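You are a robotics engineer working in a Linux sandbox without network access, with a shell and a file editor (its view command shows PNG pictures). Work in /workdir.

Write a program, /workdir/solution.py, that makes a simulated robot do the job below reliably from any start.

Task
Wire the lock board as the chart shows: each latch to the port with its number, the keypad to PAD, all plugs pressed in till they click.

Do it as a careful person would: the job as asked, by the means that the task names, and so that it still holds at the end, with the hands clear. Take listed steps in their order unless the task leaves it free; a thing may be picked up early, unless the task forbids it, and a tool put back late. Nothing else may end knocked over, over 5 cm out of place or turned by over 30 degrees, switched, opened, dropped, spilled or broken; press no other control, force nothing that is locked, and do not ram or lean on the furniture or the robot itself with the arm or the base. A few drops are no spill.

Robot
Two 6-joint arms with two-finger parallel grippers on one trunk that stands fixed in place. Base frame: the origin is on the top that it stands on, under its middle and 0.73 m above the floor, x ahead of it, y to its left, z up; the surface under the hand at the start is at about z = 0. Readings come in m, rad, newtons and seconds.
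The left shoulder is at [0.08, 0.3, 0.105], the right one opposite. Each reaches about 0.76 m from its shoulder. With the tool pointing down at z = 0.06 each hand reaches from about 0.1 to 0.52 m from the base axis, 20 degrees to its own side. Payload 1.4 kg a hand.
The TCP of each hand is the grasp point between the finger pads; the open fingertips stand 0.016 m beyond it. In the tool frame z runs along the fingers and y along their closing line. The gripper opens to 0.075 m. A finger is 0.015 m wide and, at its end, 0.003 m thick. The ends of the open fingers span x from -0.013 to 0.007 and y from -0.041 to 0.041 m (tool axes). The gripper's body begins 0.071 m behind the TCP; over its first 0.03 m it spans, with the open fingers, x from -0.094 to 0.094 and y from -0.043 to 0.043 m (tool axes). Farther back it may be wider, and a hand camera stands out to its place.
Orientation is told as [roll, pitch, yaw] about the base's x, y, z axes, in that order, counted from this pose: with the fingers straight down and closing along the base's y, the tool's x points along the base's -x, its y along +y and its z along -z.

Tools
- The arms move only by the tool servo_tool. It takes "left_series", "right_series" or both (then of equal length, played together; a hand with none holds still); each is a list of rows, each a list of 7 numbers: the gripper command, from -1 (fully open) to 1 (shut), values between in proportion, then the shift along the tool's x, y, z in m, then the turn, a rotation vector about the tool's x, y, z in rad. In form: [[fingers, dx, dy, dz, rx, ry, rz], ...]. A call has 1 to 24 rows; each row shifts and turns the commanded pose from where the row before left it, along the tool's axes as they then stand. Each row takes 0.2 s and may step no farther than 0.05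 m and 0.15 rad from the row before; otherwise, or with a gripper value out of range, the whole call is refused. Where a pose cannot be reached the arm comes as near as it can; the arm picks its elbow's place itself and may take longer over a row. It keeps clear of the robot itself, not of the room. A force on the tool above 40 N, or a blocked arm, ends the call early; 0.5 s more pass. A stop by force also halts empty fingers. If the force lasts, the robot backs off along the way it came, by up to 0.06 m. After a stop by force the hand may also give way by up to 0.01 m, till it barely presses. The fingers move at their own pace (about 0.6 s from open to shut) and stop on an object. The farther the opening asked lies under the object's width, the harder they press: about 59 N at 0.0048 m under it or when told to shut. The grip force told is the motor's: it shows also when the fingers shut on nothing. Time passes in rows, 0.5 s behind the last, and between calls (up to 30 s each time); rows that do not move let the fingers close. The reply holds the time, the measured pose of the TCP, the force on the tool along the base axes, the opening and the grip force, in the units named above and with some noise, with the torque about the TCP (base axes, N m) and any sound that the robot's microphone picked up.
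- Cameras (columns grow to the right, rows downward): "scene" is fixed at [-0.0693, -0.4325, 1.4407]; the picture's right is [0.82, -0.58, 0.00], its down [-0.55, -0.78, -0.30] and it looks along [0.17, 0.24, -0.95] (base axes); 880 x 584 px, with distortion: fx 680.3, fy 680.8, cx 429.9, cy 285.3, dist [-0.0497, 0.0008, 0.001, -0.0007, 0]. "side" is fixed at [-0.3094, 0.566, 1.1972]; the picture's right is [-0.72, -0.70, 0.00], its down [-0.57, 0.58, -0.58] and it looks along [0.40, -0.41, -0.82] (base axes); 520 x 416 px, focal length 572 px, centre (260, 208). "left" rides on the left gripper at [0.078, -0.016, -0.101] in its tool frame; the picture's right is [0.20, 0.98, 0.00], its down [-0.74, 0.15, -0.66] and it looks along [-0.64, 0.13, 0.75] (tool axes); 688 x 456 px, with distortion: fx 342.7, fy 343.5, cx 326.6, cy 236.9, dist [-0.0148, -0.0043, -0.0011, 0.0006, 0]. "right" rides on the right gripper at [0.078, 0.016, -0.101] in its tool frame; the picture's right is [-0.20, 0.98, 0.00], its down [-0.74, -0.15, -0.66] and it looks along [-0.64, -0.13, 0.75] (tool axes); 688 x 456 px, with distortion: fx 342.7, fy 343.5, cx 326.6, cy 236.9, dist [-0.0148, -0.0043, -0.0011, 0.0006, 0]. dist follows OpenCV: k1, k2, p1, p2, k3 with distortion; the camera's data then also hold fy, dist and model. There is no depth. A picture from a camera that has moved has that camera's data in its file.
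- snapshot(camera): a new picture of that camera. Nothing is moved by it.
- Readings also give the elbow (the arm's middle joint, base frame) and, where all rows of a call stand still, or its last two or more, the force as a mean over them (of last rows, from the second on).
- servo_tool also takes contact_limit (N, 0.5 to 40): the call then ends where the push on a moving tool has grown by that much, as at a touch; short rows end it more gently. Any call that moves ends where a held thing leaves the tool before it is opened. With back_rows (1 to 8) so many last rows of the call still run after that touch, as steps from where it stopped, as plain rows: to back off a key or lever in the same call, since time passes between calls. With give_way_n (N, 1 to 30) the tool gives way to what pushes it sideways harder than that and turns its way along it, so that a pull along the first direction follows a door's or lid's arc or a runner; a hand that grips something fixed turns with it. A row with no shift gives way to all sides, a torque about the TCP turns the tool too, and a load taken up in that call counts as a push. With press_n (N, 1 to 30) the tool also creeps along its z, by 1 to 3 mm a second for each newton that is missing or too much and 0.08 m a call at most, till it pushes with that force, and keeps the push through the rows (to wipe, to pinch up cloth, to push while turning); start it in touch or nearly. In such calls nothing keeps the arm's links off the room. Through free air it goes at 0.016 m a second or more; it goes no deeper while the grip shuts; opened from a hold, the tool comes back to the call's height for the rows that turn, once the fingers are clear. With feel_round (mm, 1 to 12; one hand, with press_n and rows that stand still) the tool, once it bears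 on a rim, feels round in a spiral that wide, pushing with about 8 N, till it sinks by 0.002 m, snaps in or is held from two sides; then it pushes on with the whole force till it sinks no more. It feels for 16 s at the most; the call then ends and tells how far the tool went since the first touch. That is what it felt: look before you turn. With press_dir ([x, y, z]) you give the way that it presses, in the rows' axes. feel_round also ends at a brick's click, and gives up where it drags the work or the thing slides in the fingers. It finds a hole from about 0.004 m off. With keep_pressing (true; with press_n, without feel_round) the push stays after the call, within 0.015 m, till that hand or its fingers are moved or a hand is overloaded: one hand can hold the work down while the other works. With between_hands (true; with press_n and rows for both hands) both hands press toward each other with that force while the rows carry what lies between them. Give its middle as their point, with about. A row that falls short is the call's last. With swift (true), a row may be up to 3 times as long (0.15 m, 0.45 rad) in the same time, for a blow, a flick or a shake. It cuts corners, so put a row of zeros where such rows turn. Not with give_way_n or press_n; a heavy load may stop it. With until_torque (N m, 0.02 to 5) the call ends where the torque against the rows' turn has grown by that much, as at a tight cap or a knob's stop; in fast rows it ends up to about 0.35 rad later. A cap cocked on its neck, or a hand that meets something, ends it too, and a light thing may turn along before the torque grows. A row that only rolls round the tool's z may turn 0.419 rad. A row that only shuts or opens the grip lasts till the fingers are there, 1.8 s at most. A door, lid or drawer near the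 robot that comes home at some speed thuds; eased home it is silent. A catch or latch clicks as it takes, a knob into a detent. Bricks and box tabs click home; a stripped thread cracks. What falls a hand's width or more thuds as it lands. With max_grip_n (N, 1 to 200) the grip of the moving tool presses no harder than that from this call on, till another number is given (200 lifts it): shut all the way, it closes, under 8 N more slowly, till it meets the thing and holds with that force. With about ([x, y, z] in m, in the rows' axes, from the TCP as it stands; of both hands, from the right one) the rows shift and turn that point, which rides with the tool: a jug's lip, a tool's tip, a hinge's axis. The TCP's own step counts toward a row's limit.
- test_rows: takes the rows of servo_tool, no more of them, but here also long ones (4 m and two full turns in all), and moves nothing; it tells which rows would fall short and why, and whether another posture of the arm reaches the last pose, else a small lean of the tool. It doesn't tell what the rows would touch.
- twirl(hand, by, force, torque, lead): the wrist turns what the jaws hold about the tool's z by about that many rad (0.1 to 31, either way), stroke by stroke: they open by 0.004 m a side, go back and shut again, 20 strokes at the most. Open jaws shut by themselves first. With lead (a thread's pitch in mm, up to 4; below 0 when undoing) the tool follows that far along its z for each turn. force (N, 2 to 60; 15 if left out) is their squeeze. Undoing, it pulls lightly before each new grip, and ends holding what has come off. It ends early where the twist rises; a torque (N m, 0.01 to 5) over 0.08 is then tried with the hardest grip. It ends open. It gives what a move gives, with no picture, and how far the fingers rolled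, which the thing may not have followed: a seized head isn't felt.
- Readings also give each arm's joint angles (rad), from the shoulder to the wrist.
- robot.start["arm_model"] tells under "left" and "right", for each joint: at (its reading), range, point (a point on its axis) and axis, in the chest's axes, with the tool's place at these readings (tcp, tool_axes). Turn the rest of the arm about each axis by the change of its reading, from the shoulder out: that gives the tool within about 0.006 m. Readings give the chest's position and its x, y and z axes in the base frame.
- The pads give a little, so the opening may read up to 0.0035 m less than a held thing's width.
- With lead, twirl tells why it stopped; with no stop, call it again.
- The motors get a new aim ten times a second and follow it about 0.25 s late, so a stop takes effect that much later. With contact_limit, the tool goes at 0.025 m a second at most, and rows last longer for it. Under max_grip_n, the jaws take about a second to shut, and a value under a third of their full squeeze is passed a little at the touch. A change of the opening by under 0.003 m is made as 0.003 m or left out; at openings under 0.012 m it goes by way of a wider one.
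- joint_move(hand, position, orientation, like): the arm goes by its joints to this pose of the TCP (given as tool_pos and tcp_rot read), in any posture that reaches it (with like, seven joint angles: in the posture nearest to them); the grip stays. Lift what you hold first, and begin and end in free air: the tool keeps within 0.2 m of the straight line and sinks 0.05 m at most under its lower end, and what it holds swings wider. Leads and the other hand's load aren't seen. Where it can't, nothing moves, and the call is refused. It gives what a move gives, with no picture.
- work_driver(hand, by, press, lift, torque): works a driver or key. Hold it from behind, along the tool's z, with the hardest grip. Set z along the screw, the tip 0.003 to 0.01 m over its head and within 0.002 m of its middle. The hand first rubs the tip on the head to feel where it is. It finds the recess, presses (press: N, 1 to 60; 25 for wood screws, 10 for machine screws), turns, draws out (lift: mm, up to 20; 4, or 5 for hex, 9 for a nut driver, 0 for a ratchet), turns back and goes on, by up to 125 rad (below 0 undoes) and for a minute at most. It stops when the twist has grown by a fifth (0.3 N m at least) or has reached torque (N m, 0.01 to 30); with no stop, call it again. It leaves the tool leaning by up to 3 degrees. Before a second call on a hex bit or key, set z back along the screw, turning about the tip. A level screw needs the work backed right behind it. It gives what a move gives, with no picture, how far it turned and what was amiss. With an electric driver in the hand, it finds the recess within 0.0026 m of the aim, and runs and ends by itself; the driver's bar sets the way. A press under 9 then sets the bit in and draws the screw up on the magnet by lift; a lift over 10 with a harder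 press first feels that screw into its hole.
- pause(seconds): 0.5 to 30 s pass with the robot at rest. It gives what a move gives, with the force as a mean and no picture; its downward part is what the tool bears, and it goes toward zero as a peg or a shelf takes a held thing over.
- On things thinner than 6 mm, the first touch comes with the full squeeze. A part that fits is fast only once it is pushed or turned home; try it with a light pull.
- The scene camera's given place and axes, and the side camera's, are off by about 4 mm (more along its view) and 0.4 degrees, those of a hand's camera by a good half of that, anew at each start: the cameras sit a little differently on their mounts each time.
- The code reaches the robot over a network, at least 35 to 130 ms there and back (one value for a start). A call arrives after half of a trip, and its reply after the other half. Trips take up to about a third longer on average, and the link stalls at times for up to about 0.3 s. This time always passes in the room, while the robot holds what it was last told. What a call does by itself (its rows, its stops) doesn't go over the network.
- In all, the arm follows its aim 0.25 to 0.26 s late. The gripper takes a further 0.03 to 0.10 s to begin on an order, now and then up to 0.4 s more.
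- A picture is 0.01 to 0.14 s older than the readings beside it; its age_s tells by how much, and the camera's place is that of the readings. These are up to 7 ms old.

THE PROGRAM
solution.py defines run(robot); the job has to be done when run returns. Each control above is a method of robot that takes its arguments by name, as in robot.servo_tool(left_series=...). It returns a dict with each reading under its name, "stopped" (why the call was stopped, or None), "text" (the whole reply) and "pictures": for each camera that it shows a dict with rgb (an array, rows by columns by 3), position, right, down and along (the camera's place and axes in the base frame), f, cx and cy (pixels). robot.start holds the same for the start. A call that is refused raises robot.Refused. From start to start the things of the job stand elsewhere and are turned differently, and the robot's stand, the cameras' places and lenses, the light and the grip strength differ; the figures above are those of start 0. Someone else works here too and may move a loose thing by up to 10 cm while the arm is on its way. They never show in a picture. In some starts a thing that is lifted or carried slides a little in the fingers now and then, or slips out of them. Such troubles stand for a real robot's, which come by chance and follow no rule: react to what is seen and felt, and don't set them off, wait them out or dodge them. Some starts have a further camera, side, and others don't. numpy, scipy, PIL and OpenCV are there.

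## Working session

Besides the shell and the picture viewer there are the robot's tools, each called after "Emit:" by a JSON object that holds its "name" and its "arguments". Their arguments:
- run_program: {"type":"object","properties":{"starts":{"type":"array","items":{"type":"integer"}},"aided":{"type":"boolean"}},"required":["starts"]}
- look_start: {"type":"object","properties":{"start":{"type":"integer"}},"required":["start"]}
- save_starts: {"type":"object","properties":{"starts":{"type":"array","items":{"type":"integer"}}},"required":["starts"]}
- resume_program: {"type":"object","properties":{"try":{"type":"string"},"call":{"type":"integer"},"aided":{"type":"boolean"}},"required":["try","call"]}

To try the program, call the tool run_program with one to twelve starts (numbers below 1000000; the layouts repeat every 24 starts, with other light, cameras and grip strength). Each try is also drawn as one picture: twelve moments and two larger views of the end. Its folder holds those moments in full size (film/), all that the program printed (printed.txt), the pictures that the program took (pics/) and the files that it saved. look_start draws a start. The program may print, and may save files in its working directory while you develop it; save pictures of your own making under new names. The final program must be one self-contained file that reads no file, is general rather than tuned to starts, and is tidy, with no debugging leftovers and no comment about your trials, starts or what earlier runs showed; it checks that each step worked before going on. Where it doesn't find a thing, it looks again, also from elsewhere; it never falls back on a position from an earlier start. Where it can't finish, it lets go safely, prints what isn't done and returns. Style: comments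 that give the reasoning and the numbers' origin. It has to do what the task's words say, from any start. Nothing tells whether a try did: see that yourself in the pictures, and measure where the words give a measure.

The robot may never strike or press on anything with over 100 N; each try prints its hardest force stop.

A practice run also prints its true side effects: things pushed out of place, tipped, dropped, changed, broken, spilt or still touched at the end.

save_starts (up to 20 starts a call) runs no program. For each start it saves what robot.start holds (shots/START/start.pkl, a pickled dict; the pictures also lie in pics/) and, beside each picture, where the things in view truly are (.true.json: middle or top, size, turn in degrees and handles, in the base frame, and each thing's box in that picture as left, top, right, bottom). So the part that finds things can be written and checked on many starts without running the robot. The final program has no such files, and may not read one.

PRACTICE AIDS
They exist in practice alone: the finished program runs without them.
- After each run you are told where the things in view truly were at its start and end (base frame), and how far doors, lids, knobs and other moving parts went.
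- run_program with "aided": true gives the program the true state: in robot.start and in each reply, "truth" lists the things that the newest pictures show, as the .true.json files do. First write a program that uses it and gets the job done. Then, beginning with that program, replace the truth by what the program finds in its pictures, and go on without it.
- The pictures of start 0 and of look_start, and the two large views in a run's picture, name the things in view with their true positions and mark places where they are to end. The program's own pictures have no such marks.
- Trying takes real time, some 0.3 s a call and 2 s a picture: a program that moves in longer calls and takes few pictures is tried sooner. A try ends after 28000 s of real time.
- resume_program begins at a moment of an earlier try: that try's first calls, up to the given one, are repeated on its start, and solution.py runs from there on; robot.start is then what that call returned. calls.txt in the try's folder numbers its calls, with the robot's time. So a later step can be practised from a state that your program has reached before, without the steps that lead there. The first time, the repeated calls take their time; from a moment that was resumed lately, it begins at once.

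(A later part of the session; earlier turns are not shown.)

```bash
cd /workdir; ls; ls src dev runs; wc -l src/*; cat src/10_base.py
```

```text
dev
pics
runs
shots
solution.py
src
start0
dev:
cam0.py
e1.py
e2.py
env.py
fing0.py
fitdig.py
frame.pkl
grid.py
kin.py
lib0.py
m0.png
m1.png
m2.png
m3.png
mont.py
mont2.py
mos.png
orth.py
orth2.py
orth3.py
plate.png
plate0.py
plug0.py
sfm.pkl
sfm.py
t.png
t1.py
t2.py
t3.py
t4.py
t5.py
z.py

runs:
002_start1
004_start2
005_start7
006_start20

src:
10_base.py
20_plate.py
30_plug.py
40_arm.py
  127 src/10_base.py
  282 src/20_plate.py
  176 src/30_plug.py
  202 src/40_arm.py
  787 total
import cv2
import numpy as np
from scipy.ndimage import map_coordinates
from scipy.optimize import least_squares
from scipy.spatial.transform import Rotation

# ---------------------------------------------------------------------------
# Rotations and the arms' kinematics
# ---------------------------------------------------------------------------

UP = np.array([0.0, 0.0, 1.0])
TOOL_DOWN = np.diag([-1.0, 1.0, -1.0])    # tool axes at roll = pitch = yaw = 0
SIDE = {"left": 1, "right": -1}

# Joint ranges and link sizes are those of robot.start["arm_model"]; the third joint is a dummy.
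Q_LOW = np.array([-2.583, -1.536, -1.0, 0.035, -1.536, 0.035, -2.059])
Q_HIGH = np.array([3.019, 2.059, 1.0, 3.054, 1.536, 3.107, 2.059])
UPPER_ARM = 0.264
FOREARM = np.array([0.245, 0.0, 0.06])
WRIST_DROP = 0.074                        # from the wrist's pitch axis to its yaw axis
WRIST_TO_TCP = np.array([0.044, 0.0, 0.1663])


def rot_x(a):
    c, s = np.cos(a), np.sin(a)
    return np.array([[1, 0, 0], [0, c, -s], [0, s, c]])


def rot_y(a):
    c, s = np.cos(a), np.sin(a)
    return np.array([[c, 0, s], [0, 1, 0], [-s, 0, c]])


def rot_z(a):
    c, s = np.cos(a), np.sin(a)
    return np.array([[c, -s, 0], [s, c, 0], [0, 0, 1]])


def rot(vector):
    return cv2.Rodrigues(np.array(vector, float))[0]


def rot_vector(R):
    return Rotation.from_matrix(R).as_rotvec()


def norm(v):
    return float(np.linalg.norm(v))


def wrap(angle):
    return (angle + np.pi) % (2 * np.pi) - np.pi


def heading(angle):
    return np.array([np.cos(angle), np.sin(angle), 0.0])


def tool_axes(facing, tilt=0.0):
    """Fingers down, the camera's side of the hand toward the heading `facing`.

    A positive tilt swings the fingertips toward that heading and so raises the camera.
    """
    return rot_z(facing + np.pi) @ rot_y(tilt) @ TOOL_DOWN


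def facing_of(R):
    return np.arctan2(R[0, 1], -R[1, 1])


def arm_base(hand):
    return np.array([0.06, 0.3 * SIDE[hand], 0.105])


def forward(hand, q):
    """TCP, tool axes and the joints' centres (shoulder, elbow, wrist pitch, wrist yaw)."""
    s = SIDE[hand]
    turn = rot_z(-s * q[0])
    fore = q[1] + q[3] - np.pi / 2
    wrist = turn @ rot_y(fore + q[4] - np.pi / 2)
    shoulder = arm_base(hand) + 0.02 * turn[:, 0]
    elbow = shoulder + turn @ rot_y(q[1])[:, 2] * UPPER_ARM
    pitch = elbow + turn @ rot_y(fore) @ FOREARM
    yaw = pitch - WRIST_DROP * wrist[:, 2]
    R = wrist @ rot_x(s * (q[5] - np.pi / 2)) @ rot_z(s * q[6]) @ TOOL_DOWN
    return yaw + R @ WRIST_TO_TCP, R, (shoulder, elbow, pitch, yaw)


def inverse(hand, p, R):
    """Joint angles (elbow up) for a pose, whatever their ranges; None if the arm is too short."""
    s = SIDE[hand]
    w = p - R @ WRIST_TO_TCP - arm_base(hand)
    azimuth = np.arctan2(w[1], w[0])
    M = rot_z(-azimuth) @ R @ TOOL_DOWN
    pitch = np.arctan2(M[0, 2], M[2, 2])
    u = np.hypot(w[0], w[1]) + WRIST_DROP * np.sin(pitch) - 0.02
    v = w[2] + WRIST_DROP * np.cos(pitch)
    a, b, d = UPPER_ARM, norm(FOREARM), np.hypot(u, v)
    if not 0.05 < d < a + b - 0.001:
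        return None
    q1 = np.arctan2(u, v) - np.arccos((a * a + d * d - b * b) / (2 * a * d))
    q3 = np.pi - np.arccos((a * a + b * b - d * d) / (2 * a * b)) + np.arctan2(FOREARM[2], FOREARM[0])
    return np.array([-s * azimuth, q1, 0.0, q3, pitch + np.pi - q1 - q3,
                     np.pi / 2 - s * np.arcsin(M[1, 2]), s * np.arctan2(M[1, 0], M[1, 1])])


def joint_margin(q):
    return -1.0 if q is None else float(np.minimum(q - Q_LOW, Q_HIGH - q).min())


def slope(function, x, step):
    """Jacobian by central differences; `step` is one number or one for each unknown."""
    step = np.broadcast_to(step, len(x))
    return np.array([(function(x + d) - function(x - d)) / (2 * h) for d, h in zip(np.diag(step), step)]).T


def robust_fit(misfit, x0, spread, scale, start=None, rounds=6):
    """Gauss-Newton fit of x, a priori x0 +- spread, in which misfits beyond `scale` fade out."""
    x = np.array(x0 if start is None else start, float)
    spread = np.asarray(spread, float)
    for _ in range(rounds):
        e, J = misfit(x), slope(misfit, x, spread * 0.02) * spread
        w = 1 / (scale ** 2 + e ** 2)
        x += spread * np.linalg.solve(J.T @ (J * w[:, None]) + np.eye(len(x)), -J.T @ (w * e) - (x - x0) / spread)
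    return x
```

```bash
cd /workdir; cat src/20_plate.py
```

```text
# ---------------------------------------------------------------------------
# Pictures
# ---------------------------------------------------------------------------

class View:
    """A picture with its lens and the camera's pose (columns of R: right, down, along)."""

    def __init__(self, picture):
        self.rgb = np.ascontiguousarray(picture["rgb"])
        self.f = picture["f"]
        self.K = np.array([[self.f, 0, picture["cx"]], [0, picture.get("fy", self.f), picture["cy"]], [0, 0, 1.0]])
        self.dist = np.array(picture.get("dist", np.zeros(5)), float)
        u, _, vt = np.linalg.svd(np.array([picture[k] for k in ("right", "down", "along")]).T)
        self.R, self.t = u @ vt, np.array(picture["position"], float)
        self.free = np.ones(self.rgb.shape[:2], np.float32)     # 0 where the hand hides the room
        self.cues = {}

    def project(self, points, pose=None):
        R, t = pose or (self.R, self.t)
        Q = (np.asarray(points, float) - t) @ R
        z = np.maximum(Q[..., 2], 1e-3)
        x, y = np.clip(Q[..., 0] / z, -1.6, 1.6), np.clip(Q[..., 1] / z, -1.6, 1.6)
        k1, k2, p1, p2, k3 = self.dist
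        r = x * x + y * y
        g = 1 + r * (k1 + r * (k2 + r * k3))
        uv = np.stack([self.K[0, 0] * (x * g + 2 * p1 * x * y + p2 * (r + 2 * x * x)) + self.K[0, 2],
                       self.K[1, 1] * (y * g + p1 * (r + 2 * y * y) + 2 * p2 * x * y) + self.K[1, 2]], -1)
        uv[Q[..., 2] < 1e-3] = -1e3
        return uv

    def rays(self, pixels):
        flat = cv2.undistortPoints(np.array(pixels, float).reshape(-1, 1, 2), self.K, self.dist).reshape(-1, 2)
        return np.c_[flat, np.ones(len(flat))] @ self.R.T

    def sample(self, image, points):
        return cv2.remap(image, self.project(points).astype(np.float32), None, cv2.INTER_LINEAR)

    def shows(self, points):
        uv = self.project(np.reshape(points, (-1, 3)))
        return map_coordinates(self.free, [uv[:, 1], uv[:, 0]], order=0) > 0.5

    def balanced(self):
        """The picture without its colour cast: bench and plate, which fill most of it, are grey."""
        if "grey" not in self.cues:
            image = cv2.GaussianBlur(self.rgb.astype(np.float32), (0, 0), 0.6)
            some = image[::6, ::6].reshape(-1, 3)
            level = some.mean(1)
            grey = some[(level > 60) & (np.ptp(some, axis=1) < 0.25 * level)]
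            if len(grey) > 50:
                image /= np.median(grey / grey.mean(1, keepdims=True), 0)
            self.cues["grey"] = image
        return self.cues["grey"]

    def colour(self, kind):
        """How red or blue each pixel is: in grey levels (linear across edges) and as a share.

        The subtracted terms cancel yellow (bolts, wood) and teal (labels).
        """
        if kind not in self.cues:
            r, g, b = cv2.split(self.balanced())
            if kind == "red":
                level = r - g - np.maximum(g - b - 4, 0)
                self.cues[kind] = level, level / (r + 15)
            else:
                level = b - g - 0.5 * np.maximum(2 * g - r - b, 0)
                self.cues[kind] = level, 1.6 * level / (b + 15)
        return self.cues[kind]


def hull(pixels):
    return cv2.convexHull(pixels.astype(np.float32), clockwise=False)[:, 0].astype(float)


def outside(polygon, pixels):
    """Distance of pixels outside a convex polygon; negative within."""
    edge = np.roll(polygon, -1, 0) - polygon
    normal = np.c_[edge[:, 1], -edge[:, 0]] / (np.linalg.norm(edge, axis=1)[:, None] + 1e-9)
    return (pixels @ normal.T - (polygon * normal).sum(1)).max(1)


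def along_outline(polygon, spacing, corner):
    """Points along a convex polygon, `corner` pixels clear of its corners, with outward normals."""
    rows = [np.zeros((0, 4))]
    for a, b in zip(polygon, np.roll(polygon, -1, 0)):
        length = norm(b - a)
        d = (b - a) / max(length, 1e-9)
        rows += [np.r_[a + s * d, d[1], -d[0]][None] for s in np.arange(corner, min(length, 400) - corner, spacing)]
    rows = np.vstack(rows)
    return rows[:, :2], rows[:, 2:]


def profiles(image, points, normals, steps, order=1):
    at = points[:, None] + normals[:, None] * steps[:, None]
    return map_coordinates(image, [at[..., 1], at[..., 0]], order=order)


def masked_match(image, mask, template, noise):
    """Normalised correlation over the unmasked pixels; 0 where most of the pattern is hidden."""
    def corr(a, b):
        return cv2.matchTemplate(a, b, cv2.TM_CCORR)

    T, I, ones = template - template.mean(), (image - image.mean()) * mask, np.ones_like(template)
    n, sum_i, sum_t = corr(mask, ones) + 1e-3, corr(I, ones), corr(mask, T)
    var_i = np.maximum(corr(I * I, ones) - sum_i ** 2 / n, 0)
    var_t = np.maximum(corr(mask, T * T) - sum_t ** 2 / n, 0)
    score = (corr(I, T) - sum_i * sum_t / n) / np.sqrt((var_i + n * noise ** 2) * var_t + 1e-3)
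    return np.where(var_t > 0.55 * (T * T).sum(), score, 0)


def peak(score):
    """Row and column of the maximum to a fraction of a pixel, and its height (0 on the rim)."""
    i, j = np.unravel_index(score.argmax(), score.shape)
    if not (0 < i < score.shape[0] - 1 and 0 < j < score.shape[1] - 1):
        return i, j, 0.0

    def vertex(a, b, c):
        return 0.5 * (a - c) / min(a - 2 * b + c, -1e-9)

    return i + vertex(*score[i - 1:i + 2, j]), j + vertex(*score[i, j - 1:j + 2]), score[i, j]


# ---------------------------------------------------------------------------
# The lock board
# ---------------------------------------------------------------------------
# Sizes in mm, measured on the part by photogrammetry. The origin lies midway between ports 2
# and 5, x toward the chart, y to the left. Board, latches and keypad end in one plane, TOP.

TOP = 0.020
PORT = {n: (42 - 42 * ((n - 1) % 3), 28 if n <= 3 else -28) for n in range(1, 7)}
LATCH = {n: (62 - 80 * ((n - 1) // 2), 150 if n % 2 else -150) for n in range(1, 7)}
PAD, KEYPAD = (-82, 0), (-165, -97)
# Boxes as centre x, y and half sizes.
PLATE_BOX = (-48, 0, 155, 225)
BOARD_BOX = (-9, 0, 95, 70)
KEYPAD_BOX = (-164.5, -135, 26.5, 55)
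LATCH_BOX = {n: (x, 167 * np.sign(y), 26, 35) for n, (x, y) in LATCH.items()}
# The print's letters as strokes (right, down) in hundredths of their height.
STROKES = {
    "1": [[-23, -27, 5, -41, 3, 41], [-23, 44, 28, 44]],
    "2": [[-24, -28, -14, -40, 3, -42, 18, -37, 24, -21, 17, -6, -16, 24, -28, 41, 26, 41]],
    "3": [[-24, -30, -12, -40, 3, -42, 19, -35, 23, -21, 9, -1, -3, -1, 10, -1, 25, 18, 20, 35, 1, 42,
           -16, 39, -26, 28]],
    "4": [[17, 45, 15, -44, -33, 22, 31, 25]],
    "5": [[22, -42, -21, -41, -23, -2, 3, -9, 20, -3, 27, 18, 19, 36, 3, 42, -13, 40, -25, 30]],
    "6": [[21, -33, 10, -41, -6, -41, -19, -31, -26, -5, -21, 27, -11, 39, 4, 42, 19, 35, 26, 18, 20, 0,
           7, -7, -17, -2, -22, 12]],
    "7": [[-23, -40, 24, -39, -1, 8, -9, 37]],
    "8": [[-5, -2, -14, -5, -22, -23, -16, -36, 0, -40, 15, -36, 23, -25, 12, -3, -15, 0, -25, 21, -18, 36,
           0, 41, 18, 36, 25, 20, 18, 6, 9, -3]],
    "9": [[-20, 32, -10, 38, 4, 39, 18, 30, 24, 9, 20, -26, 12, -37, -2, -40, -18, -35, -24, -17, -19, 0,
           -7, 7, 15, 3, 23, -12]],
    "0": [[-5, -39, -18, -31, -24, -1, -18, 33, 1, 41, 18, 32, 24, 2, 19, -30, 6, -39, -5, -39]],
    "P": [[-30, 40, -31, -41, 11, -40, 25, -33, 30, -19, 25, -1, 9, 6, -30, 7]],
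    "A": [[-36, 41, 1, -46, 36, 42], [-24, 18, 24, 17]],
    "D": [[-32, 39, -33, -40, 6, -39, 27, -26, 33, 1, 25, 28, 6, 39, -35, 39]],
}
MAP_X, MAP_Y, MAP_STEP = 130.0, 250.0, 0.4      # the drawing's upper left corner and pixel size


def draw_plate():
    """The plate seen from above, and its landmarks as boxes that each hold a distinct pattern."""
    fine = MAP_STEP / 3
    image = np.full((round(360 / fine), round(500 / fine), 3), 125, np.uint8)
    marks = []

    def pixel(x, y):
        return round((MAP_Y - y) / fine) + 1, round((MAP_X - x) / fine) + 1

    def box(x, y, a, b, colour):
        cv2.rectangle(image, pixel(x + a, y + b), pixel(x - a, y - b), colour, -1)

    def disc(x, y, radius, colour):
        cv2.circle(image, pixel(x, y), round(radius / fine), colour, -1)

    def letter(name, x, y, height):
        for s in STROKES[name]:
            line = [pixel(x - v * height / 100, y - u * height / 100) for u, v in zip(s[::2], s[1::2])]
            cv2.polylines(image, [np.array(line)], False, (225,) * 3, round(0.186 * height / fine))

    black = (38,) * 3
    box(*PLATE_BOX, (195,) * 3)
    box(*BOARD_BOX, (40, 115, 58))
    box(*KEYPAD_BOX, (45,) * 3)
    box(71.7, 0, 9.5, 19.6, black)                          # the chip
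    for s in (1, -1):
        box(73, 49 * s, 6, 6.9, (200, 175, 115))            # gold pads
        marks += [(73, 49 * s, 10, 11), (71.7, 12 * s, 12.5, 12)]
    for n in range(1, 7):
        raised = {1: 0.5, 4: 0.75}.get(n, 0.0)              # these two stand a little high
        x, y = PORT[n]
        disc(x, y, 3.9, (140,) * 3)
        disc(x, y, 3.1, black)
        letter(str(n), x + raised, 54 * np.sign(y) + 0.27, 20)
        marks += [(x, y, 7, 7), (x, 54 * np.sign(y), 13, 11)]
        x, y = LATCH[n]
        box(*LATCH_BOX[n], (175,) * 3)
        disc(x, y, 3.1, black)
        box(x, 184 * np.sign(y), 14.7, 11.7, (40, 95, 108))
        letter(str(n), x + raised, 184 * np.sign(y) + 0.2, 24.6)
        marks += [(x, y, 7, 7), (x, 184 * np.sign(y), 17.5, 14.5)]
    for x, y in (PAD, KEYPAD):
        box(x, y, 7.2, 5.3, (150,) * 3)
        box(x, y, 6.4, 4.5, black)
        marks.append((x, y, 10.5, 8.5))
    for name, y in zip("PAD", (-25.2, -34.6, -46.6)):
        letter(name, -82, y, 11.5)
    marks.append((-82, -36, 9, 19))
    for n, name in enumerate("1234567890"):
        x, y = -153.2 - 21.8 * (n // 5), -120.8 - 14.48 * (n % 5)
        box(x, y - 0.3, 8.4, 6.1, (75,) * 3)
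        letter(name, x, y, 9.4 if n < 6 else 10)
        marks.append((x, y, 9.5, 7))
    return cv2.resize(image, None, fx=1 / 3, fy=1 / 3, interpolation=cv2.INTER_AREA), marks


PLATE_MAP, MARKS = draw_plate()
MARK_MAP = cv2.GaussianBlur(PLATE_MAP[..., 1].astype(np.float32), (0, 0), 1.0)


class Plate:
    """Where the plate stands in the base frame."""

    def __init__(self, x, y, yaw):
        self.origin, self.yaw, self.R = np.array([x, y, TOP]), yaw, rot_z(yaw)

    def point(self, x, y, z=0.0):
        return self.origin + np.stack(np.broadcast_arrays(x, y, z), -1) @ self.R.T / 1000

    def local(self, points):
        return (points - self.origin) @ self.R * 1000

    def marks_in(self, view, reach):
        """The landmarks found within `reach` mm of where they are expected: points and pixels."""
        grey = view.rgb[..., 1].astype(np.float32)
        leads = np.maximum(view.colour("red")[1], view.colour("blue")[1]) > 0.25
        free = view.free * (1 - cv2.dilate(leads.astype(np.float32), np.ones((5, 5))))
        points, pixels = [], []
        for x, y, a, b in MARKS:
            if not view.shows(self.point(x, y))[0]:
                continue
            i, j, a, b, n = (round(v / MAP_STEP) for v in (MAP_X - x, MAP_Y - y, a, b, reach))
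            rows, cols = np.mgrid[i - a - n:i + a + n + 1, j - b - n:j + b + n + 1]
            grid = self.point(MAP_X - rows * MAP_STEP, MAP_Y - cols * MAP_STEP)
            mask = (view.sample(free, grid) > 0.99).astype(np.float32)
            di, dj, score = peak(masked_match(view.sample(grey, grid), mask,
                                              MARK_MAP[i - a:i + a + 1, j - b:j + b + 1], 4.0))
            if score > 0.7:
                points.append(self.point(x, y))
                pixels.append(view.project(self.point(x - (di - n) * MAP_STEP, y - (dj - n) * MAP_STEP)))
        return np.reshape(points, (-1, 3)), np.reshape(pixels, (-1, 2))


def plate_pattern(rgb):
    """Greenness and lightness against the surroundings; both bear shade and exposure."""
    level = np.log(rgb.astype(np.float32) + 12)
    pattern = np.dstack([1.5 * np.maximum(level[..., 1] - level[..., 0] - 0.1, 0), level.mean(2)])
    return pattern - cv2.GaussianBlur(pattern, (0, 0), 6)


def search_plate(views, centre, reach, turns):
    """The best match of the whole plate within `reach` (x, y) of `centre`, and its score."""
    step = 2.0
    small = cv2.resize(PLATE_MAP, None, fx=MAP_STEP / step, fy=MAP_STEP / step, interpolation=cv2.INTER_AREA)
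    template = plate_pattern(small)
    n, m = (round(r * 1000 / step) for r in reach)
    rows, cols = np.mgrid[-n:small.shape[0] + n, -m:small.shape[1] + m]
    edge = (step - MAP_STEP) / 2
    best = None, -1.0
    for yaw in turns:
        guess = Plate(centre[0], centre[1], yaw)
        grid = guess.point(MAP_X - edge - rows * step, MAP_Y - edge - cols * step)
        score = 0
        for view in views:
            seen = cv2.erode((view.sample(view.free, grid) > 0.99).astype(np.float32), np.ones((5, 5)))
            pattern = plate_pattern(view.sample(cv2.GaussianBlur(view.balanced(), (0, 0), 0.8), grid))
            score = score + cv2.matchTemplate(pattern * seen[..., None], template, cv2.TM_CCORR_NORMED)
        i, j, top = peak(score / len(views))
        if top > best[1]:
            best = Plate(*guess.point((n - i) * step, (m - j) * step)[:2], yaw), top
    return best
```

```bash
cd /workdir; cat src/30_plug.py
```

```text
# ---------------------------------------------------------------------------
# Plugs and fingers in pictures
# ---------------------------------------------------------------------------

def prism(half_x, half_y, z):
    a = np.arange(8) * np.pi / 4
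    return np.c_[half_x * np.cos(a), half_y * np.sin(a), np.full(8, z)]


class PlugShape:
    """A plug in its own axes: z toward the nose, y across the gripped sides, origin mid-body.

    The sizes are measured on the parts.
    """

    def __init__(self, half, nose_half, nose_length):
        self.half = np.array(half)
        self.tip = half[2] + nose_length
        self.nose_half = nose_half
        signs = np.array([[a, b, c] for a in (-1, 1) for b in (-1, 1) for c in (-1, 1)])
        self.body = np.vstack([signs * (self.half - 0.0007 * (1 - e)) for e in np.eye(3)])   # bevelled
        self.nose = signs * [*nose_half, nose_length / 2] + [0, 0, half[2] + nose_length / 2]
        self.sleeve = np.vstack([prism(0.0038, 0.0038, -half[2]), prism(0.002, 0.002, -half[2] - 0.012)])


SHAPE = {"red": PlugShape((0.007, 0.0075, 0.012), (0.0026, 0.0026), 0.009),
         "blue": PlugShape((0.0055, 0.0075, 0.012), (0.004, 0.006), 0.012)}


def lying(x, y, yaw, z):
    """Pose of a plug that lies flat with its nose toward the heading `yaw`."""
    nose = heading(yaw)
    return np.array([UP, np.cross(nose, UP), nose]).T, np.array([x, y, z])


def outline_of(view, points, pose):
    return hull(view.project(points @ pose[0].T + pose[1]))


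def plug_edges(view, kind, pose, reach):
    """Where the colour ends near the body's expected outline, and how many places were tried."""
    shape = SHAPE[kind]
    points, normals = along_outline(outline_of(view, shape.body, pose), 1.5, 1.8)
    keep = ((outside(outline_of(view, shape.sleeve, pose), points) > 1.5)
            & (outside(outline_of(view, shape.nose, pose), points) > 1.5))
    points, normals = points[keep], normals[keep]
    steps = np.arange(-reach - 3, reach + 3.1, 0.5)
    level, share = (profiles(c, points, normals, steps) for c in view.colour(kind))
    free = profiles(view.free, points, normals, steps, 0)
    edges = []
    for point, normal, v, s, f in zip(points, normals, level, share, free):
        ends = np.flatnonzero((s[5:-6] > 0.27) & (s[6:-5] <= 0.27)) + 5
        if len(ends):
            i = ends[np.abs(steps[ends]).argmin()]
            if s[i - 4] > 0.33 and s[i + 5] < 0.2 and f[i - 4:i + 4].min() > 0.5 and v[i - 4] > v[i + 5] + 5:
                # The area under the blurred step tells where a sharp one would stand.
                inside = np.clip((v[i - 3:i + 5] - v[i + 5]) / (v[i - 4] - v[i + 5]), 0, 1).sum()
                edges.append(point + normal * (steps[i - 4] + 0.25 + 0.5 * inside))
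    return np.reshape(edges, (-1, 2)), max(len(points), 1)


def fit_plug(view, kind, pose_of, x0, spread, reaches, start=None):
    """Fit pose_of(x) to the plug's outline; also gives the share of the outline that agrees."""
    x = np.array(x0 if start is None else start, float)
    for reach in reaches:
        edges, tried = plug_edges(view, kind, pose_of(x), reach)
        if len(edges) < 8:
            return x, 0.0

        def misfit(x):
            return outside(outline_of(view, SHAPE[kind].body, pose_of(x)), edges)

        x = robust_fit(misfit, x0, spread, 0.3 * reach, x, 4)
    return x, (np.abs(misfit(x)) < 1.2).sum() / tried


def overlap(view, kind, mask, pose):
    """Coloured less uncoloured pixels under the plug's body and sleeve."""
    outlines = [outline_of(view, part, pose) for part in (SHAPE[kind].body, SHAPE[kind].sleeve)]
    corners = np.vstack(outlines)
    low = np.maximum(corners.min(0).astype(int) - 1, 0)
    high = np.maximum(corners.max(0).astype(int) + 2, 0)
    window = mask[low[1]:high[1], low[0]:high[0]]
    drawn = np.zeros(window.shape, np.uint8)
    if drawn.size:
        for polygon in outlines:
            cv2.fillConvexPoly(drawn, ((polygon - low) * 8).astype(np.int32), 1, shift=3)
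    return float((window * drawn).sum())


def signed_mask(view, kind):
    """+1 on the colour, -1 off it, 0 behind the hand."""
    return np.where(view.colour(kind)[1] > 0.3, 1.0, -view.free).astype(np.float32)


def lying_plugs(view, kind, floor=0.0):
    """Plugs that lie on a level at height `floor`, as (x, y, yaw, quality)."""
    mask = signed_mask(view, kind)
    depth = cv2.distanceTransform((mask > 0).astype(np.uint8), cv2.DIST_L2, 5)
    rows, cols = np.nonzero((depth >= cv2.dilate(depth, np.ones((7, 7)))) & (depth > 2.5))
    z, found = floor + SHAPE[kind].half[0], []
    for k in np.argsort(-depth[rows, cols]):
        ray = view.rays([cols[k], rows[k]])[0]
        if ray[2] > -0.3:
            continue
        far = (z - view.t[2]) / ray[2]
        p = view.t + far * ray
        # A body is 5 to 10 mm from its middle to its outline, a cord 2 mm.
        if not 0.0048 < depth[rows[k], cols[k]] * far / view.f < 0.014:
            continue
        if any(norm(p[:2] - other[:2]) < 0.014 for other in found):
            continue
        guesses = [np.r_[(p + shift * heading(yaw))[:2], yaw]
                   for yaw in np.arange(0, 6.28, 0.2) for shift in (-0.004, 0, 0.004)]
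        guess = max(guesses, key=lambda g: overlap(view, kind, mask, lying(*g, z)))
        # The fourth unknown runs along the line of sight and takes up an error in height.
        x, quality = fit_plug(view, kind, lambda x: lying(*(x[:2] + x[3] * ray[:2]), x[2], z + x[3] * ray[2]),
                              np.r_[guess, 0], [0.005, 0.005, 0.3, 0.004], (4, 2))
        found.append(np.r_[x[:2], wrap(x[2]), quality])
    return found


# A finger's cross-sections (z, x from, x to, y from, y to; y from its pad), fitted to its outline.
FINGER = np.array([[14.2, -5.5, 6.4, 0.0, 2.9],
                   [-12.9, -29.4, 6.7, 0.8, 7.5],
                   [-61.8, -62.4, 7.0, 4.3, 27.8]]) / 1000


def finger_parts(opening):
    return [np.array([[x, s * (opening / 2 + y), z]
                      for z, *xs, y0, y1 in FINGER[k:k + 2] for x in xs for y in (y0, y1)])
            for s in (1, -1) for k in (0, 1)]


def camera_mount(hand):
    """The hand camera's nominal axes and place in the tool frame, from the robot's data."""
    s = SIDE[hand]
    along = np.array([-0.6428, 0.1332 * s, 0.7544])
    right = np.array([0.2029 * s, 0.9792, 0.0])
    along /= norm(along)
    right -= along * (right @ along)
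    right /= norm(right)
    return np.array([right, np.cross(along, right), along]).T, np.array([0.0782, -0.0162 * s, -0.1013])


def finger_outlines(view, mount, opening):
    return [hull(view.project(part, mount)) for part in finger_parts(opening)]


def measure_mount(view, mount, opening):
    """The camera's true place on the hand, from the dark fingers' outline; None if unclear."""
    grey = cv2.GaussianBlur(view.rgb.astype(np.float32).max(2), (0, 0), 0.6)
    R, place = mount
    for reach in (14, 5, 2):
        outlines = finger_outlines(view, (R, place), opening)
        points, normals = (np.vstack(a) for a in zip(*(along_outline(o, 2.0, 1.0) for o in outlines)))
        # The model is good for the fingers' front halves, which lie above the picture's lower third.
        keep = (np.min([outside(o, points + normals) for o in outlines], 0) > 0.5) & (points[:, 1] < 290)
        steps = np.arange(-reach - 3, reach + 3.1, 0.5)
        edges = []
        for point, normal, v in zip(points[keep], normals[keep], profiles(grey, points[keep], normals[keep], steps)):
            rise = np.where(v[:-4] < 85, np.log(v[4:] + 5) - np.log(v[:-4] + 5), 0)
            i = rise[3:-4].argmax() + 5
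            if v[i + 5] > 1.6 * v[i - 5] + 10:
                dark = 1 - np.clip((v[i - 4:i + 5] - v[i - 5]) / (v[i + 5] - v[i - 5]), 0, 1)
                edges.append(point + normal * (steps[i - 4] - 0.25 + 0.5 * dark.sum()))
        if len(edges) < 100:
            return None

        def misfit(place):
            return np.min([outside(o, np.array(edges)) for o in finger_outlines(view, (R, place), opening)], 0)

        place = robust_fit(misfit, mount[1], [0.003] * 3, 0.25 * reach, place)
    return place if np.median(np.abs(misfit(place))) < 0.6 else None
```

```bash
cd /workdir; cat src/40_arm.py; cat dev/env.py dev/grid.py
```

```text
# ---------------------------------------------------------------------------
# An arm that learns where it truly is
# ---------------------------------------------------------------------------

# How far each joint trails its command while it moves, from the joints' readings (rad).
FRICTION = np.array([0.0045, 0.012, 0.0, 0.007, 0.010, 0.008, 0.008])
# The unknowns between readings and truth, with their spread: six joint offsets, the give of
# shoulder and elbow with reach, the plate's place, and a small rest (shift, turn) that holds
# only near the pose where it was seen.
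ERROR_SPREAD = np.array([0.03, 0.02, 0.02, 0.04, 0.04, 0.05, 0.03, 0.03, 0.012, 0.012, 0.001,
                         0.001, 0.001, 0.001, 0.005, 0.005, 0.005])
LOCAL = slice(11, 17)
FULL_OPENING = 0.075


class Arm:
    def __init__(self, robot, hand):
        self.robot, self.hand = robot, hand
        self.mount = camera_mount(hand)
        self.error, self.cov = np.zeros(len(ERROR_SPREAD)), np.diag(ERROR_SPREAD ** 2)
        self.grip = -1.0
        self.q = None
        self.sounds = ""
        self.read(robot.start)
        self.lead = np.zeros(7)                 # command less reading, per joint
        self.command = forward(hand, self.q)[:2]

    # -- where the hand is

    def read(self, reply):
        h = self.hand
        R = Rotation.from_euler("xyz", reply[h + "_tcp_rot"]).as_matrix() @ TOOL_DOWN
        # The pose is read more finely than the joints.
        q = inverse(h, np.array(reply[h + "_tool_pos"]), R)
        coarse = np.array(reply[h + "_joint angles"])
        q = q if q is not None and np.abs(q - coarse).max() < 0.02 else coarse
        if self.q is not None:
            kept = np.ones(len(self.error))
            kept[LOCAL] = np.exp(-norm(q - self.q) / 0.6)
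            self.error *= kept
            self.cov = self.cov * np.outer(kept, kept) + np.diag((1 - kept ** 2) * ERROR_SPREAD ** 2)
        self.q = q
        self.opening = reply[h + "_grip_width"]
        self.force = np.array(reply[h + "_ft_force"])
        self.reply = reply
        return reply

    def true_pose(self, q, error):
        _, _, (shoulder, elbow, _, wrist) = forward(self.hand, q)
        offset = np.insert(error[:6], 2, 0.0)
        offset[1] += error[6] * (norm((wrist - shoulder)[:2]) - 0.3)
        offset[3] += error[7] * (norm((wrist - elbow)[:2]) - 0.25)
        p, R, _ = forward(self.hand, q + offset)
        return p + error[8:11] + error[11:14], rot(error[14:17]) @ R

    @property
    def pose(self):
        return self.true_pose(self.q, self.error)

    def joints_for(self, p, R):
        """The readings at which the tool truly has this pose."""
        aim_p, aim_R = np.array(p, float), R
        for _ in range(3):
            q = inverse(self.hand, aim_p, aim_R)
            if q is None:
                return None
            got_p, got_R = self.true_pose(q, self.error)
            aim_p, aim_R = aim_p + p - got_p, R @ got_R.T @ aim_R
        return inverse(self.hand, aim_p, aim_R)

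    def camera_pose(self, error=None):
        p, R = self.true_pose(self.q, self.error if error is None else error)
        return R @ self.mount[0], p + R @ self.mount[1]

    def filtered(self, misfit, noise, loose):
        """The error and its covariance after a measurement; misfits beyond `loose` fade out."""
        x, prior = self.error.copy(), np.linalg.inv(self.cov)
        for scale in (8 * loose, 4 * loose, 2 * loose, loose, loose):
            e, J = misfit(x), slope(misfit, x, 1e-4)
            w = 1 / (noise ** 2 * (1 + (e / scale) ** 2) ** 2)
            information = prior + J.T @ (J * w[:, None])
            x -= np.linalg.solve(information, J.T @ (w * e) + prior @ (x - self.error))
        return x, np.linalg.inv(information)

    def look(self):
        view = View(self.robot.snapshot(camera=self.hand)["pictures"][self.hand])
        view.R, view.t = self.camera_pose()
        for polygon in finger_outlines(view, self.mount, self.opening):
            cv2.fillConvexPoly(view.free, np.round(polygon).astype(np.int32), 0.0)
        view.free[355:] = 0                     # the gripper's rails fill the picture's foot
        return view

    def sight_plate(self, view, plate):
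        """Correct the arm's error by the plate's landmarks; gives how many of them agree."""
        def centre(error):
            p, R = self.true_pose(self.q, error)
            return p + R[:, 2] * max(p[2], 0.0)

        J = slope(centre, self.error, 1e-4)
        doubt = 1000 * np.sqrt(np.trace(J @ self.cov @ J.T))
        error, cov, agree = self.error, self.cov, 0
        if doubt > 8:
            seen, _ = search_plate([view], plate.origin, (0.07, 0.07), plate.yaw + np.radians(np.arange(-10, 11, 2)))
            points, pixels = seen.marks_in(view, 9.0)
            points = plate.point(*seen.local(points).T)
        else:
            points, pixels = plate.marks_in(view, 3 * doubt + 3)
        for final in (False, True):
            if len(points) < 3:
                agree = 0
                break

            def misfit(x):
                return (view.project(points, self.camera_pose(x)) - pixels).ravel()

            error, cov = self.filtered(misfit, 0.3, 1.5)
            agree = int((np.linalg.norm(misfit(error).reshape(-1, 2), axis=1) < 1.2).sum())
            if not final:
                view.R, view.t = self.camera_pose(error)
                points, pixels = plate.marks_in(view, 2.4)
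        if agree >= (3 if doubt <= 8 else 7):
            self.error, self.cov = error, cov
        else:
            agree = 0
        view.R, view.t = self.camera_pose()
        return agree

    # -- moving

    def open_to(self, width):
        self.grip = 1 - 2 * width / FULL_OPENING

    def send(self, poses, **options):
        """One servo call through commanded poses."""
        rows = []
        for p, R in poses:
            last_p, last_R = self.command
            rows.append([float(v) for v in (self.grip, *last_R.T @ (p - last_p), *rot_vector(last_R.T @ R))])
            self.command = p, R
        reply = self.read(self.robot.servo_tool(**{self.hand + "_series": rows}, **options))
        return reply

    def wait(self, rows=1, **options):
        return self.send([self.command] * rows, **options)

    def through(self, joints, **options):
        """Follow joint waypoints, each joint led by its friction so that it arrives."""
        poses, last, (last_p, last_R) = [], self.q, self.command
        for q in joints:
            moving = np.abs(q - last) > 0.0012
            self.lead = np.where(moving, np.sign(q - last) * FRICTION, self.lead)
            last = np.where(moving, q, last)
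            p, R, _ = forward(self.hand, np.clip(q + self.lead, Q_LOW + 0.002, Q_HIGH - 0.002))
            turn = rot_vector(R @ last_R.T)
            n = int(max(norm(p - last_p) / 0.048, norm(turn) / 0.145)) + 1
            poses += [(last_p + (p - last_p) * k / n, rot(turn * k / n) @ last_R) for k in range(1, n + 1)]
            last_p, last_R = p, R
        for i in range(0, len(poses), 24):
            if self.send(poses[i:i + 24], **options)["stopped"]:
                self.command, self.lead = forward(self.hand, self.q)[:2], np.zeros(7)
                return False
        return True

    def path(self, poses, step=0.03):
        """Joint waypoints along straight lines from the present pose through `poses`."""
        joints, (last_p, last_R) = [], self.pose
        for p, R in poses:
            turn = rot_vector(R @ last_R.T)
            n = int(max(norm(p - last_p) / step, norm(turn) / 0.125)) + 1
            joints += [self.joints_for(last_p + (p - last_p) * k / n, rot(turn * k / n) @ last_R)
                       for k in range(1, n + 1)]
            last_p, last_R = p, R
        return joints

    def move(self, *poses, step=0.03, **options):
        return self.through(self.path(poses, step), **options)

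    def settle(self, p, R, tolerance=0.0008, point=np.zeros(3), tries=4):
        """Nudge the joints until the tool's `point` is within the tolerance of its aim."""
        aim = self.joints_for(p, R)
        for _ in range(tries):
            got_p, got_R = self.pose
            if norm((p + R @ point - got_p - got_R @ point) * [1, 1, 0.6]) < tolerance:
                return True
            short = aim - self.q
            lead = inverse(self.hand, *self.command) - self.q
            # A joint that already pulls the right way needs only more of it; one that has gone
            # too far must first be led through its dead band.
            lead = np.sign(short) * np.clip(np.sign(short) * lead, 0.8 * FRICTION, 2.5 * FRICTION)
            self.lead = np.where(np.abs(short) > 0.0012, lead, 0.5 * self.lead)
            self.send([forward(self.hand, aim + self.lead)[:2]])
        return False

    def jump(self, q):
        """Go by the joints; this also makes the commanded pose known again."""
        p, R, _ = forward(self.hand, q)
        angles = Rotation.from_matrix(R @ TOOL_DOWN).as_euler("xyz")
        self.read(self.robot.joint_move(hand=self.hand, position=p.tolist(), orientation=angles.tolist(),
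                                        like=q.tolist()))
        self.command, self.lead = (p, R), np.zeros(7)


import glob,json,pickle,time,sys
for _f in sorted(glob.glob('/workdir/src/[0-8]*.py')): exec(compile(open(_f).read(),_f,'exec'))
np.set_printoptions(precision=4,suppress=True,linewidth=200)
from grid import grid
def load(s): return pickle.load(open(f'/workdir/shots/{s}/start.pkl','rb'))
def loadview(f):
    c=json.load(open(f[:-4]+'.json')); c['rgb']=cv2.imread(f)[:,:,::-1].copy(); return View(c)
def drawplug(view,kind,pose,im,k=1,o=(0,0)):
    s=SHAPE[kind]
    for P,col in((s.body,(0,255,0)),(s.sleeve,(255,255,0)),(s.nose,(0,255,255))):
        cv2.polylines(im,[(((outline_of(view,P,pose)-o+.5)*k-.5)*8).astype(np.int32)],True,col,1,cv2.LINE_AA,3)
import sys,cv2,numpy as np,os
def grid(ims,cols,out='/workdir/dev/t.png'):
    h=max(i.shape[0] for i in ims); w=max(i.shape[1] for i in ims)
    rows=(len(ims)+cols-1)//cols; m=np.zeros((rows*h,cols*w,3),np.uint8)
    for k,i in enumerate(ims): m[k//cols*h:k//cols*h+i.shape[0],k%cols*w:k%cols*w+i.shape[1]]=i
    cv2.imwrite(out,m)
if __name__=='__main__':
    cols=int(sys.argv[1]); sc=float(sys.argv[2]); ims=[]
    for f in sys.argv[3:]:
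        im=cv2.imread(f); im=cv2.resize(im,None,fx=sc,fy=sc,interpolation=cv2.INTER_AREA if sc<1 else cv2.INTER_CUBIC)
        cv2.putText(im,os.path.basename(f)[:-4],(5,18),0,.6,(0,255,255),2); ims.append(im)
    grid(ims,cols)
```

View /workdir/start0/pics/000_scene.png

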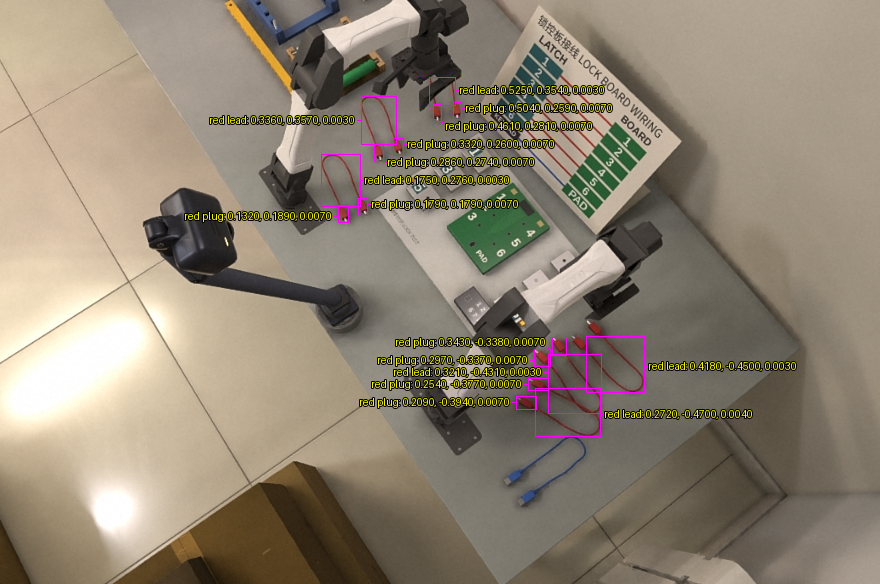

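```bash
cd /workdir; ls shots/20 shots/20/pics; ls runs/005_start7/pics runs/006_start20/pics; cat runs/004_start2/printed.txt | head -60 | cut -c1-600; python3 dev/grid.py 2 1 shots/20/pics/*scene.png shots/7/pics/*scene.png
```

```text
shots/20:
pics
start.pkl

shots/20/pics:
000_left.json
000_left.png
000_left.true.json
000_right.json
000_right.png
000_right.true.json
000_scene.json
000_scene.png
000_scene.true.json
000_side.json
000_side.png
000_side.true.json
runs/005_start7/pics:
000_left.json
000_left.png
000_right.json
000_right.png
000_scene.json
000_scene.png
000_side.json
000_side.png
037_left.json
037_left.png
041_left.json
041_left.png
044_left.json
044_left.png
048_left.json
048_left.png
051_left.json
051_left.png
054_left.json
054_left.png
058_left.json
058_left.png
061_left.json
061_left.png
065_left.json
065_left.png
068_left.json
068_left.png
071_left.json
071_left.png
075_left.json
075_left.png
078_left.json
078_left.png
082_left.json
082_left.png
085_left.json
085_left.png
089_right.json
089_right.png
092_right.json
092_right.png
095_right.json
095_right.png

runs/006_start20/pics:
000_left.json
000_left.png
000_right.json
000_right.png
000_scene.json
000_scene.png
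000_side.json
000_side.png
003_left.json
003_left.png
005_left.json
005_left.png
008_left.json
008_left.png
010_left.json
010_left.png
013_right.json
013_right.png
016_right.json
016_right.png
018_right.json
018_right.png
020_right.json
020_right.png
/workdir/runs/004_start2 ['.link', 'solution.py', 'printed.txt', 'pics'] 3.13.15 (main, Aug  5 2026, 12:25:43) [GCC 15.3.0] 2
['Refused', 'start']
## servo_tool {'left_series': [[-1, 0, 0, -0.02, 0, 0, 0], [-1, 0, 0, -0.02, 0, 0, 0], [-1, 0, 0, -0.02, 0, 0, 0]]} real 1.74 [] ['stopped', 'time_s', 'left_tool_pos', 'left_tcp_rot', 'left_ft_force', 'left_wrist_torque', 'left_grip_width', 'left_grasp_force', 'left_joint angles', 'left_elbow', 'left hand out of reach, approached as far as the arm can', 'right_tool_pos', 'right_tcp_rot', 'right_ft_force', 'right_wrist_torque', 'right_grip_width', 'right_grasp_force', 'right_joint angles', 'right_elbow', "left joints allow a turn about the tool's z of", 'chest position', 'chest axes', 'truth']
time_s: 1.2
left_tool_pos: [0.1897, 0.6301, 0.1638]
left_tcp_rot: [0.03, -0.002, 0.005]
left_ft_force: [-0.3, -0.5, 0.0]
left_wrist_torque: [0.04, -0.02, -0.07]
left_grip_width: 0.075
left_grasp_force: 0.0
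left_joint angles: [-1.082, 0.391, 0.0, 1.201, 1.524, 1.583, -1.075]
left_elbow: [0.1169, 0.406, 0.349]
left hand out of reach, approached as far as the arm can: row 3 (row 3: joint 4 at its end (1 is at the shoulder); short by 0.01 m and 0.0 rad)
right_tool_pos: [0.3989, -0.2938, 0.1211]
right_tcp_rot: [0.014, 0.017, 0.0]
right_ft_force: [0.6, 0.3, 0.5]
right_wrist_torque: [-0.01, -0.01, -0.01]
right_grip_width: 0.075
right_grasp_force: 0.1
right_joint angles: [0.01, 0.452, 0.0, 1.286, 1.419, 1.557, 0.01]
right_elbow: [0.1951, -0.299, 0.3431]
left joints allow a turn about the tool's z of: [0.873, -0.175]
chest position: [-0.0001, -0.0001, 0.1051]
chest axes: [[1.0, 0.0, 0.0], [0.0, 1.0, 0.0], [0.0, 0.0, 1.0]]
## snapshot {'camera': 'left'} real 1.48 ['left'] ['stopped', 'taken', 'truth']
taken
## joint_move {'hand': 'left', 'position': [0.4, 0.27, 0.1], 'orientation': [0, 0, 0]} real 2.30 [] ['stopped', 'time_s', 'left_tool_pos', 'left_tcp_rot', 'left_ft_force', 'left_wrist_torque', 'left_grip_width', 'left_grasp_force', 'left_joint angles', 'left_elbow', 'right_tool_pos', 'right_tcp_rot', 'right_ft_force', 'right_wrist_torque', 'right_grip_width', 'right_grasp_force', 'right_joint angles', 'right_elbow', 'chest position', 'chest axes', 'truth']
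time_s: 2.7
left_tool_pos: [0.4023, 0.2686, 0.1039]
left_tcp_rot: [-0.009, -0.017, -0.007]
left_ft_force: [-3.0, 0.0, -1.4]
left_wrist_torque: [-0.06, -0.07, -0.05]
left_grip_width: 0.075
left_grasp_force: 0.0
left_joint angles: [0.077, 0.435, 0.0, 1.374, 1.316, 1.562, 0.07]
left_elbow: [0.1909, 0.29, 0.344]
right_tool_pos: [0.3988, -0.294, 0.1211]
right_tcp_rot: [0.014, 0.017, 0.0]
right_ft_force: [0.3, 1.1, -0.1]
right_wrist_torque: [0.0, -0.01, 0.01]
right_grip_width: 0.075
right_grasp_force: 0.0
right_joint angles: [0.01, 0.452, 0.0, 1.286, 1.419, 1.557, 0.01]
right_elbow: [0.1951, -0.299, 0.3431]
chest position: [-0.0001, -0.0001, 0.1051]
chest axes: [[1.0, -0.0001, 0.0], [0.0001, 1.0, 0.0], [0.0, 0.0, 1.0]]
## snapshot {'camera': 'left'} real 1.25 ['left'] ['stopped', 'taken', 'truth']
taken
REFUSED joint_move {'hand': 'left', 'position': [0.36, 0.27, 0.12], 'orientation': [0, 0.6, 0]} it found no way there; nothing moved
## snapshot {'camera': 'left'} real 1.12 ['left'] ['stopped', 'taken', 'truth']
taken
## test_rows {'left_series': [[-1, 0, 0, -0.4, 0, 0, 0]]} real 0.30 [] ['stopped', 'left hand would fall short', 'truth']
left hand would fall short: row 1 (row 1: joint 4 at its end (1 is at the shoulder); short by 0.349 m and 0.0 rad; no clear posture reaches the last pose from here)
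## pause {'seconds': 0.5} real 1.34 [] ['stopped', 'time_s', 'left_tool_pos', 'left_tcp_rot', 'left_ft_force', 'left_mean force', 'left_wrist_torque', 'left_grip_width', 'left_grasp_force', 'left_joint angles', 'left_elbow', 'right_tool_pos', 'right_tcp_rot', 'right_ft_force', 'right_mean force', 'right_wrist_torque', 'right_grip_width', 'right_grasp_force', 'right_joint angles', 'right_elbow', 'chest position', 'chest axes', 'truth']
time_s: 4.0
left_tool_pos: [0.4023, 0.2684, 0.1039]
left_tcp_rot: [-0.01, -0.017, -0.009]
left_ft_force: [-0.5, 0.2, 0.3]
left_mean force: [-0.7, 0.12, 0.36]
left_wrist_torque: [-0.05, -0.02, -0.02]
```

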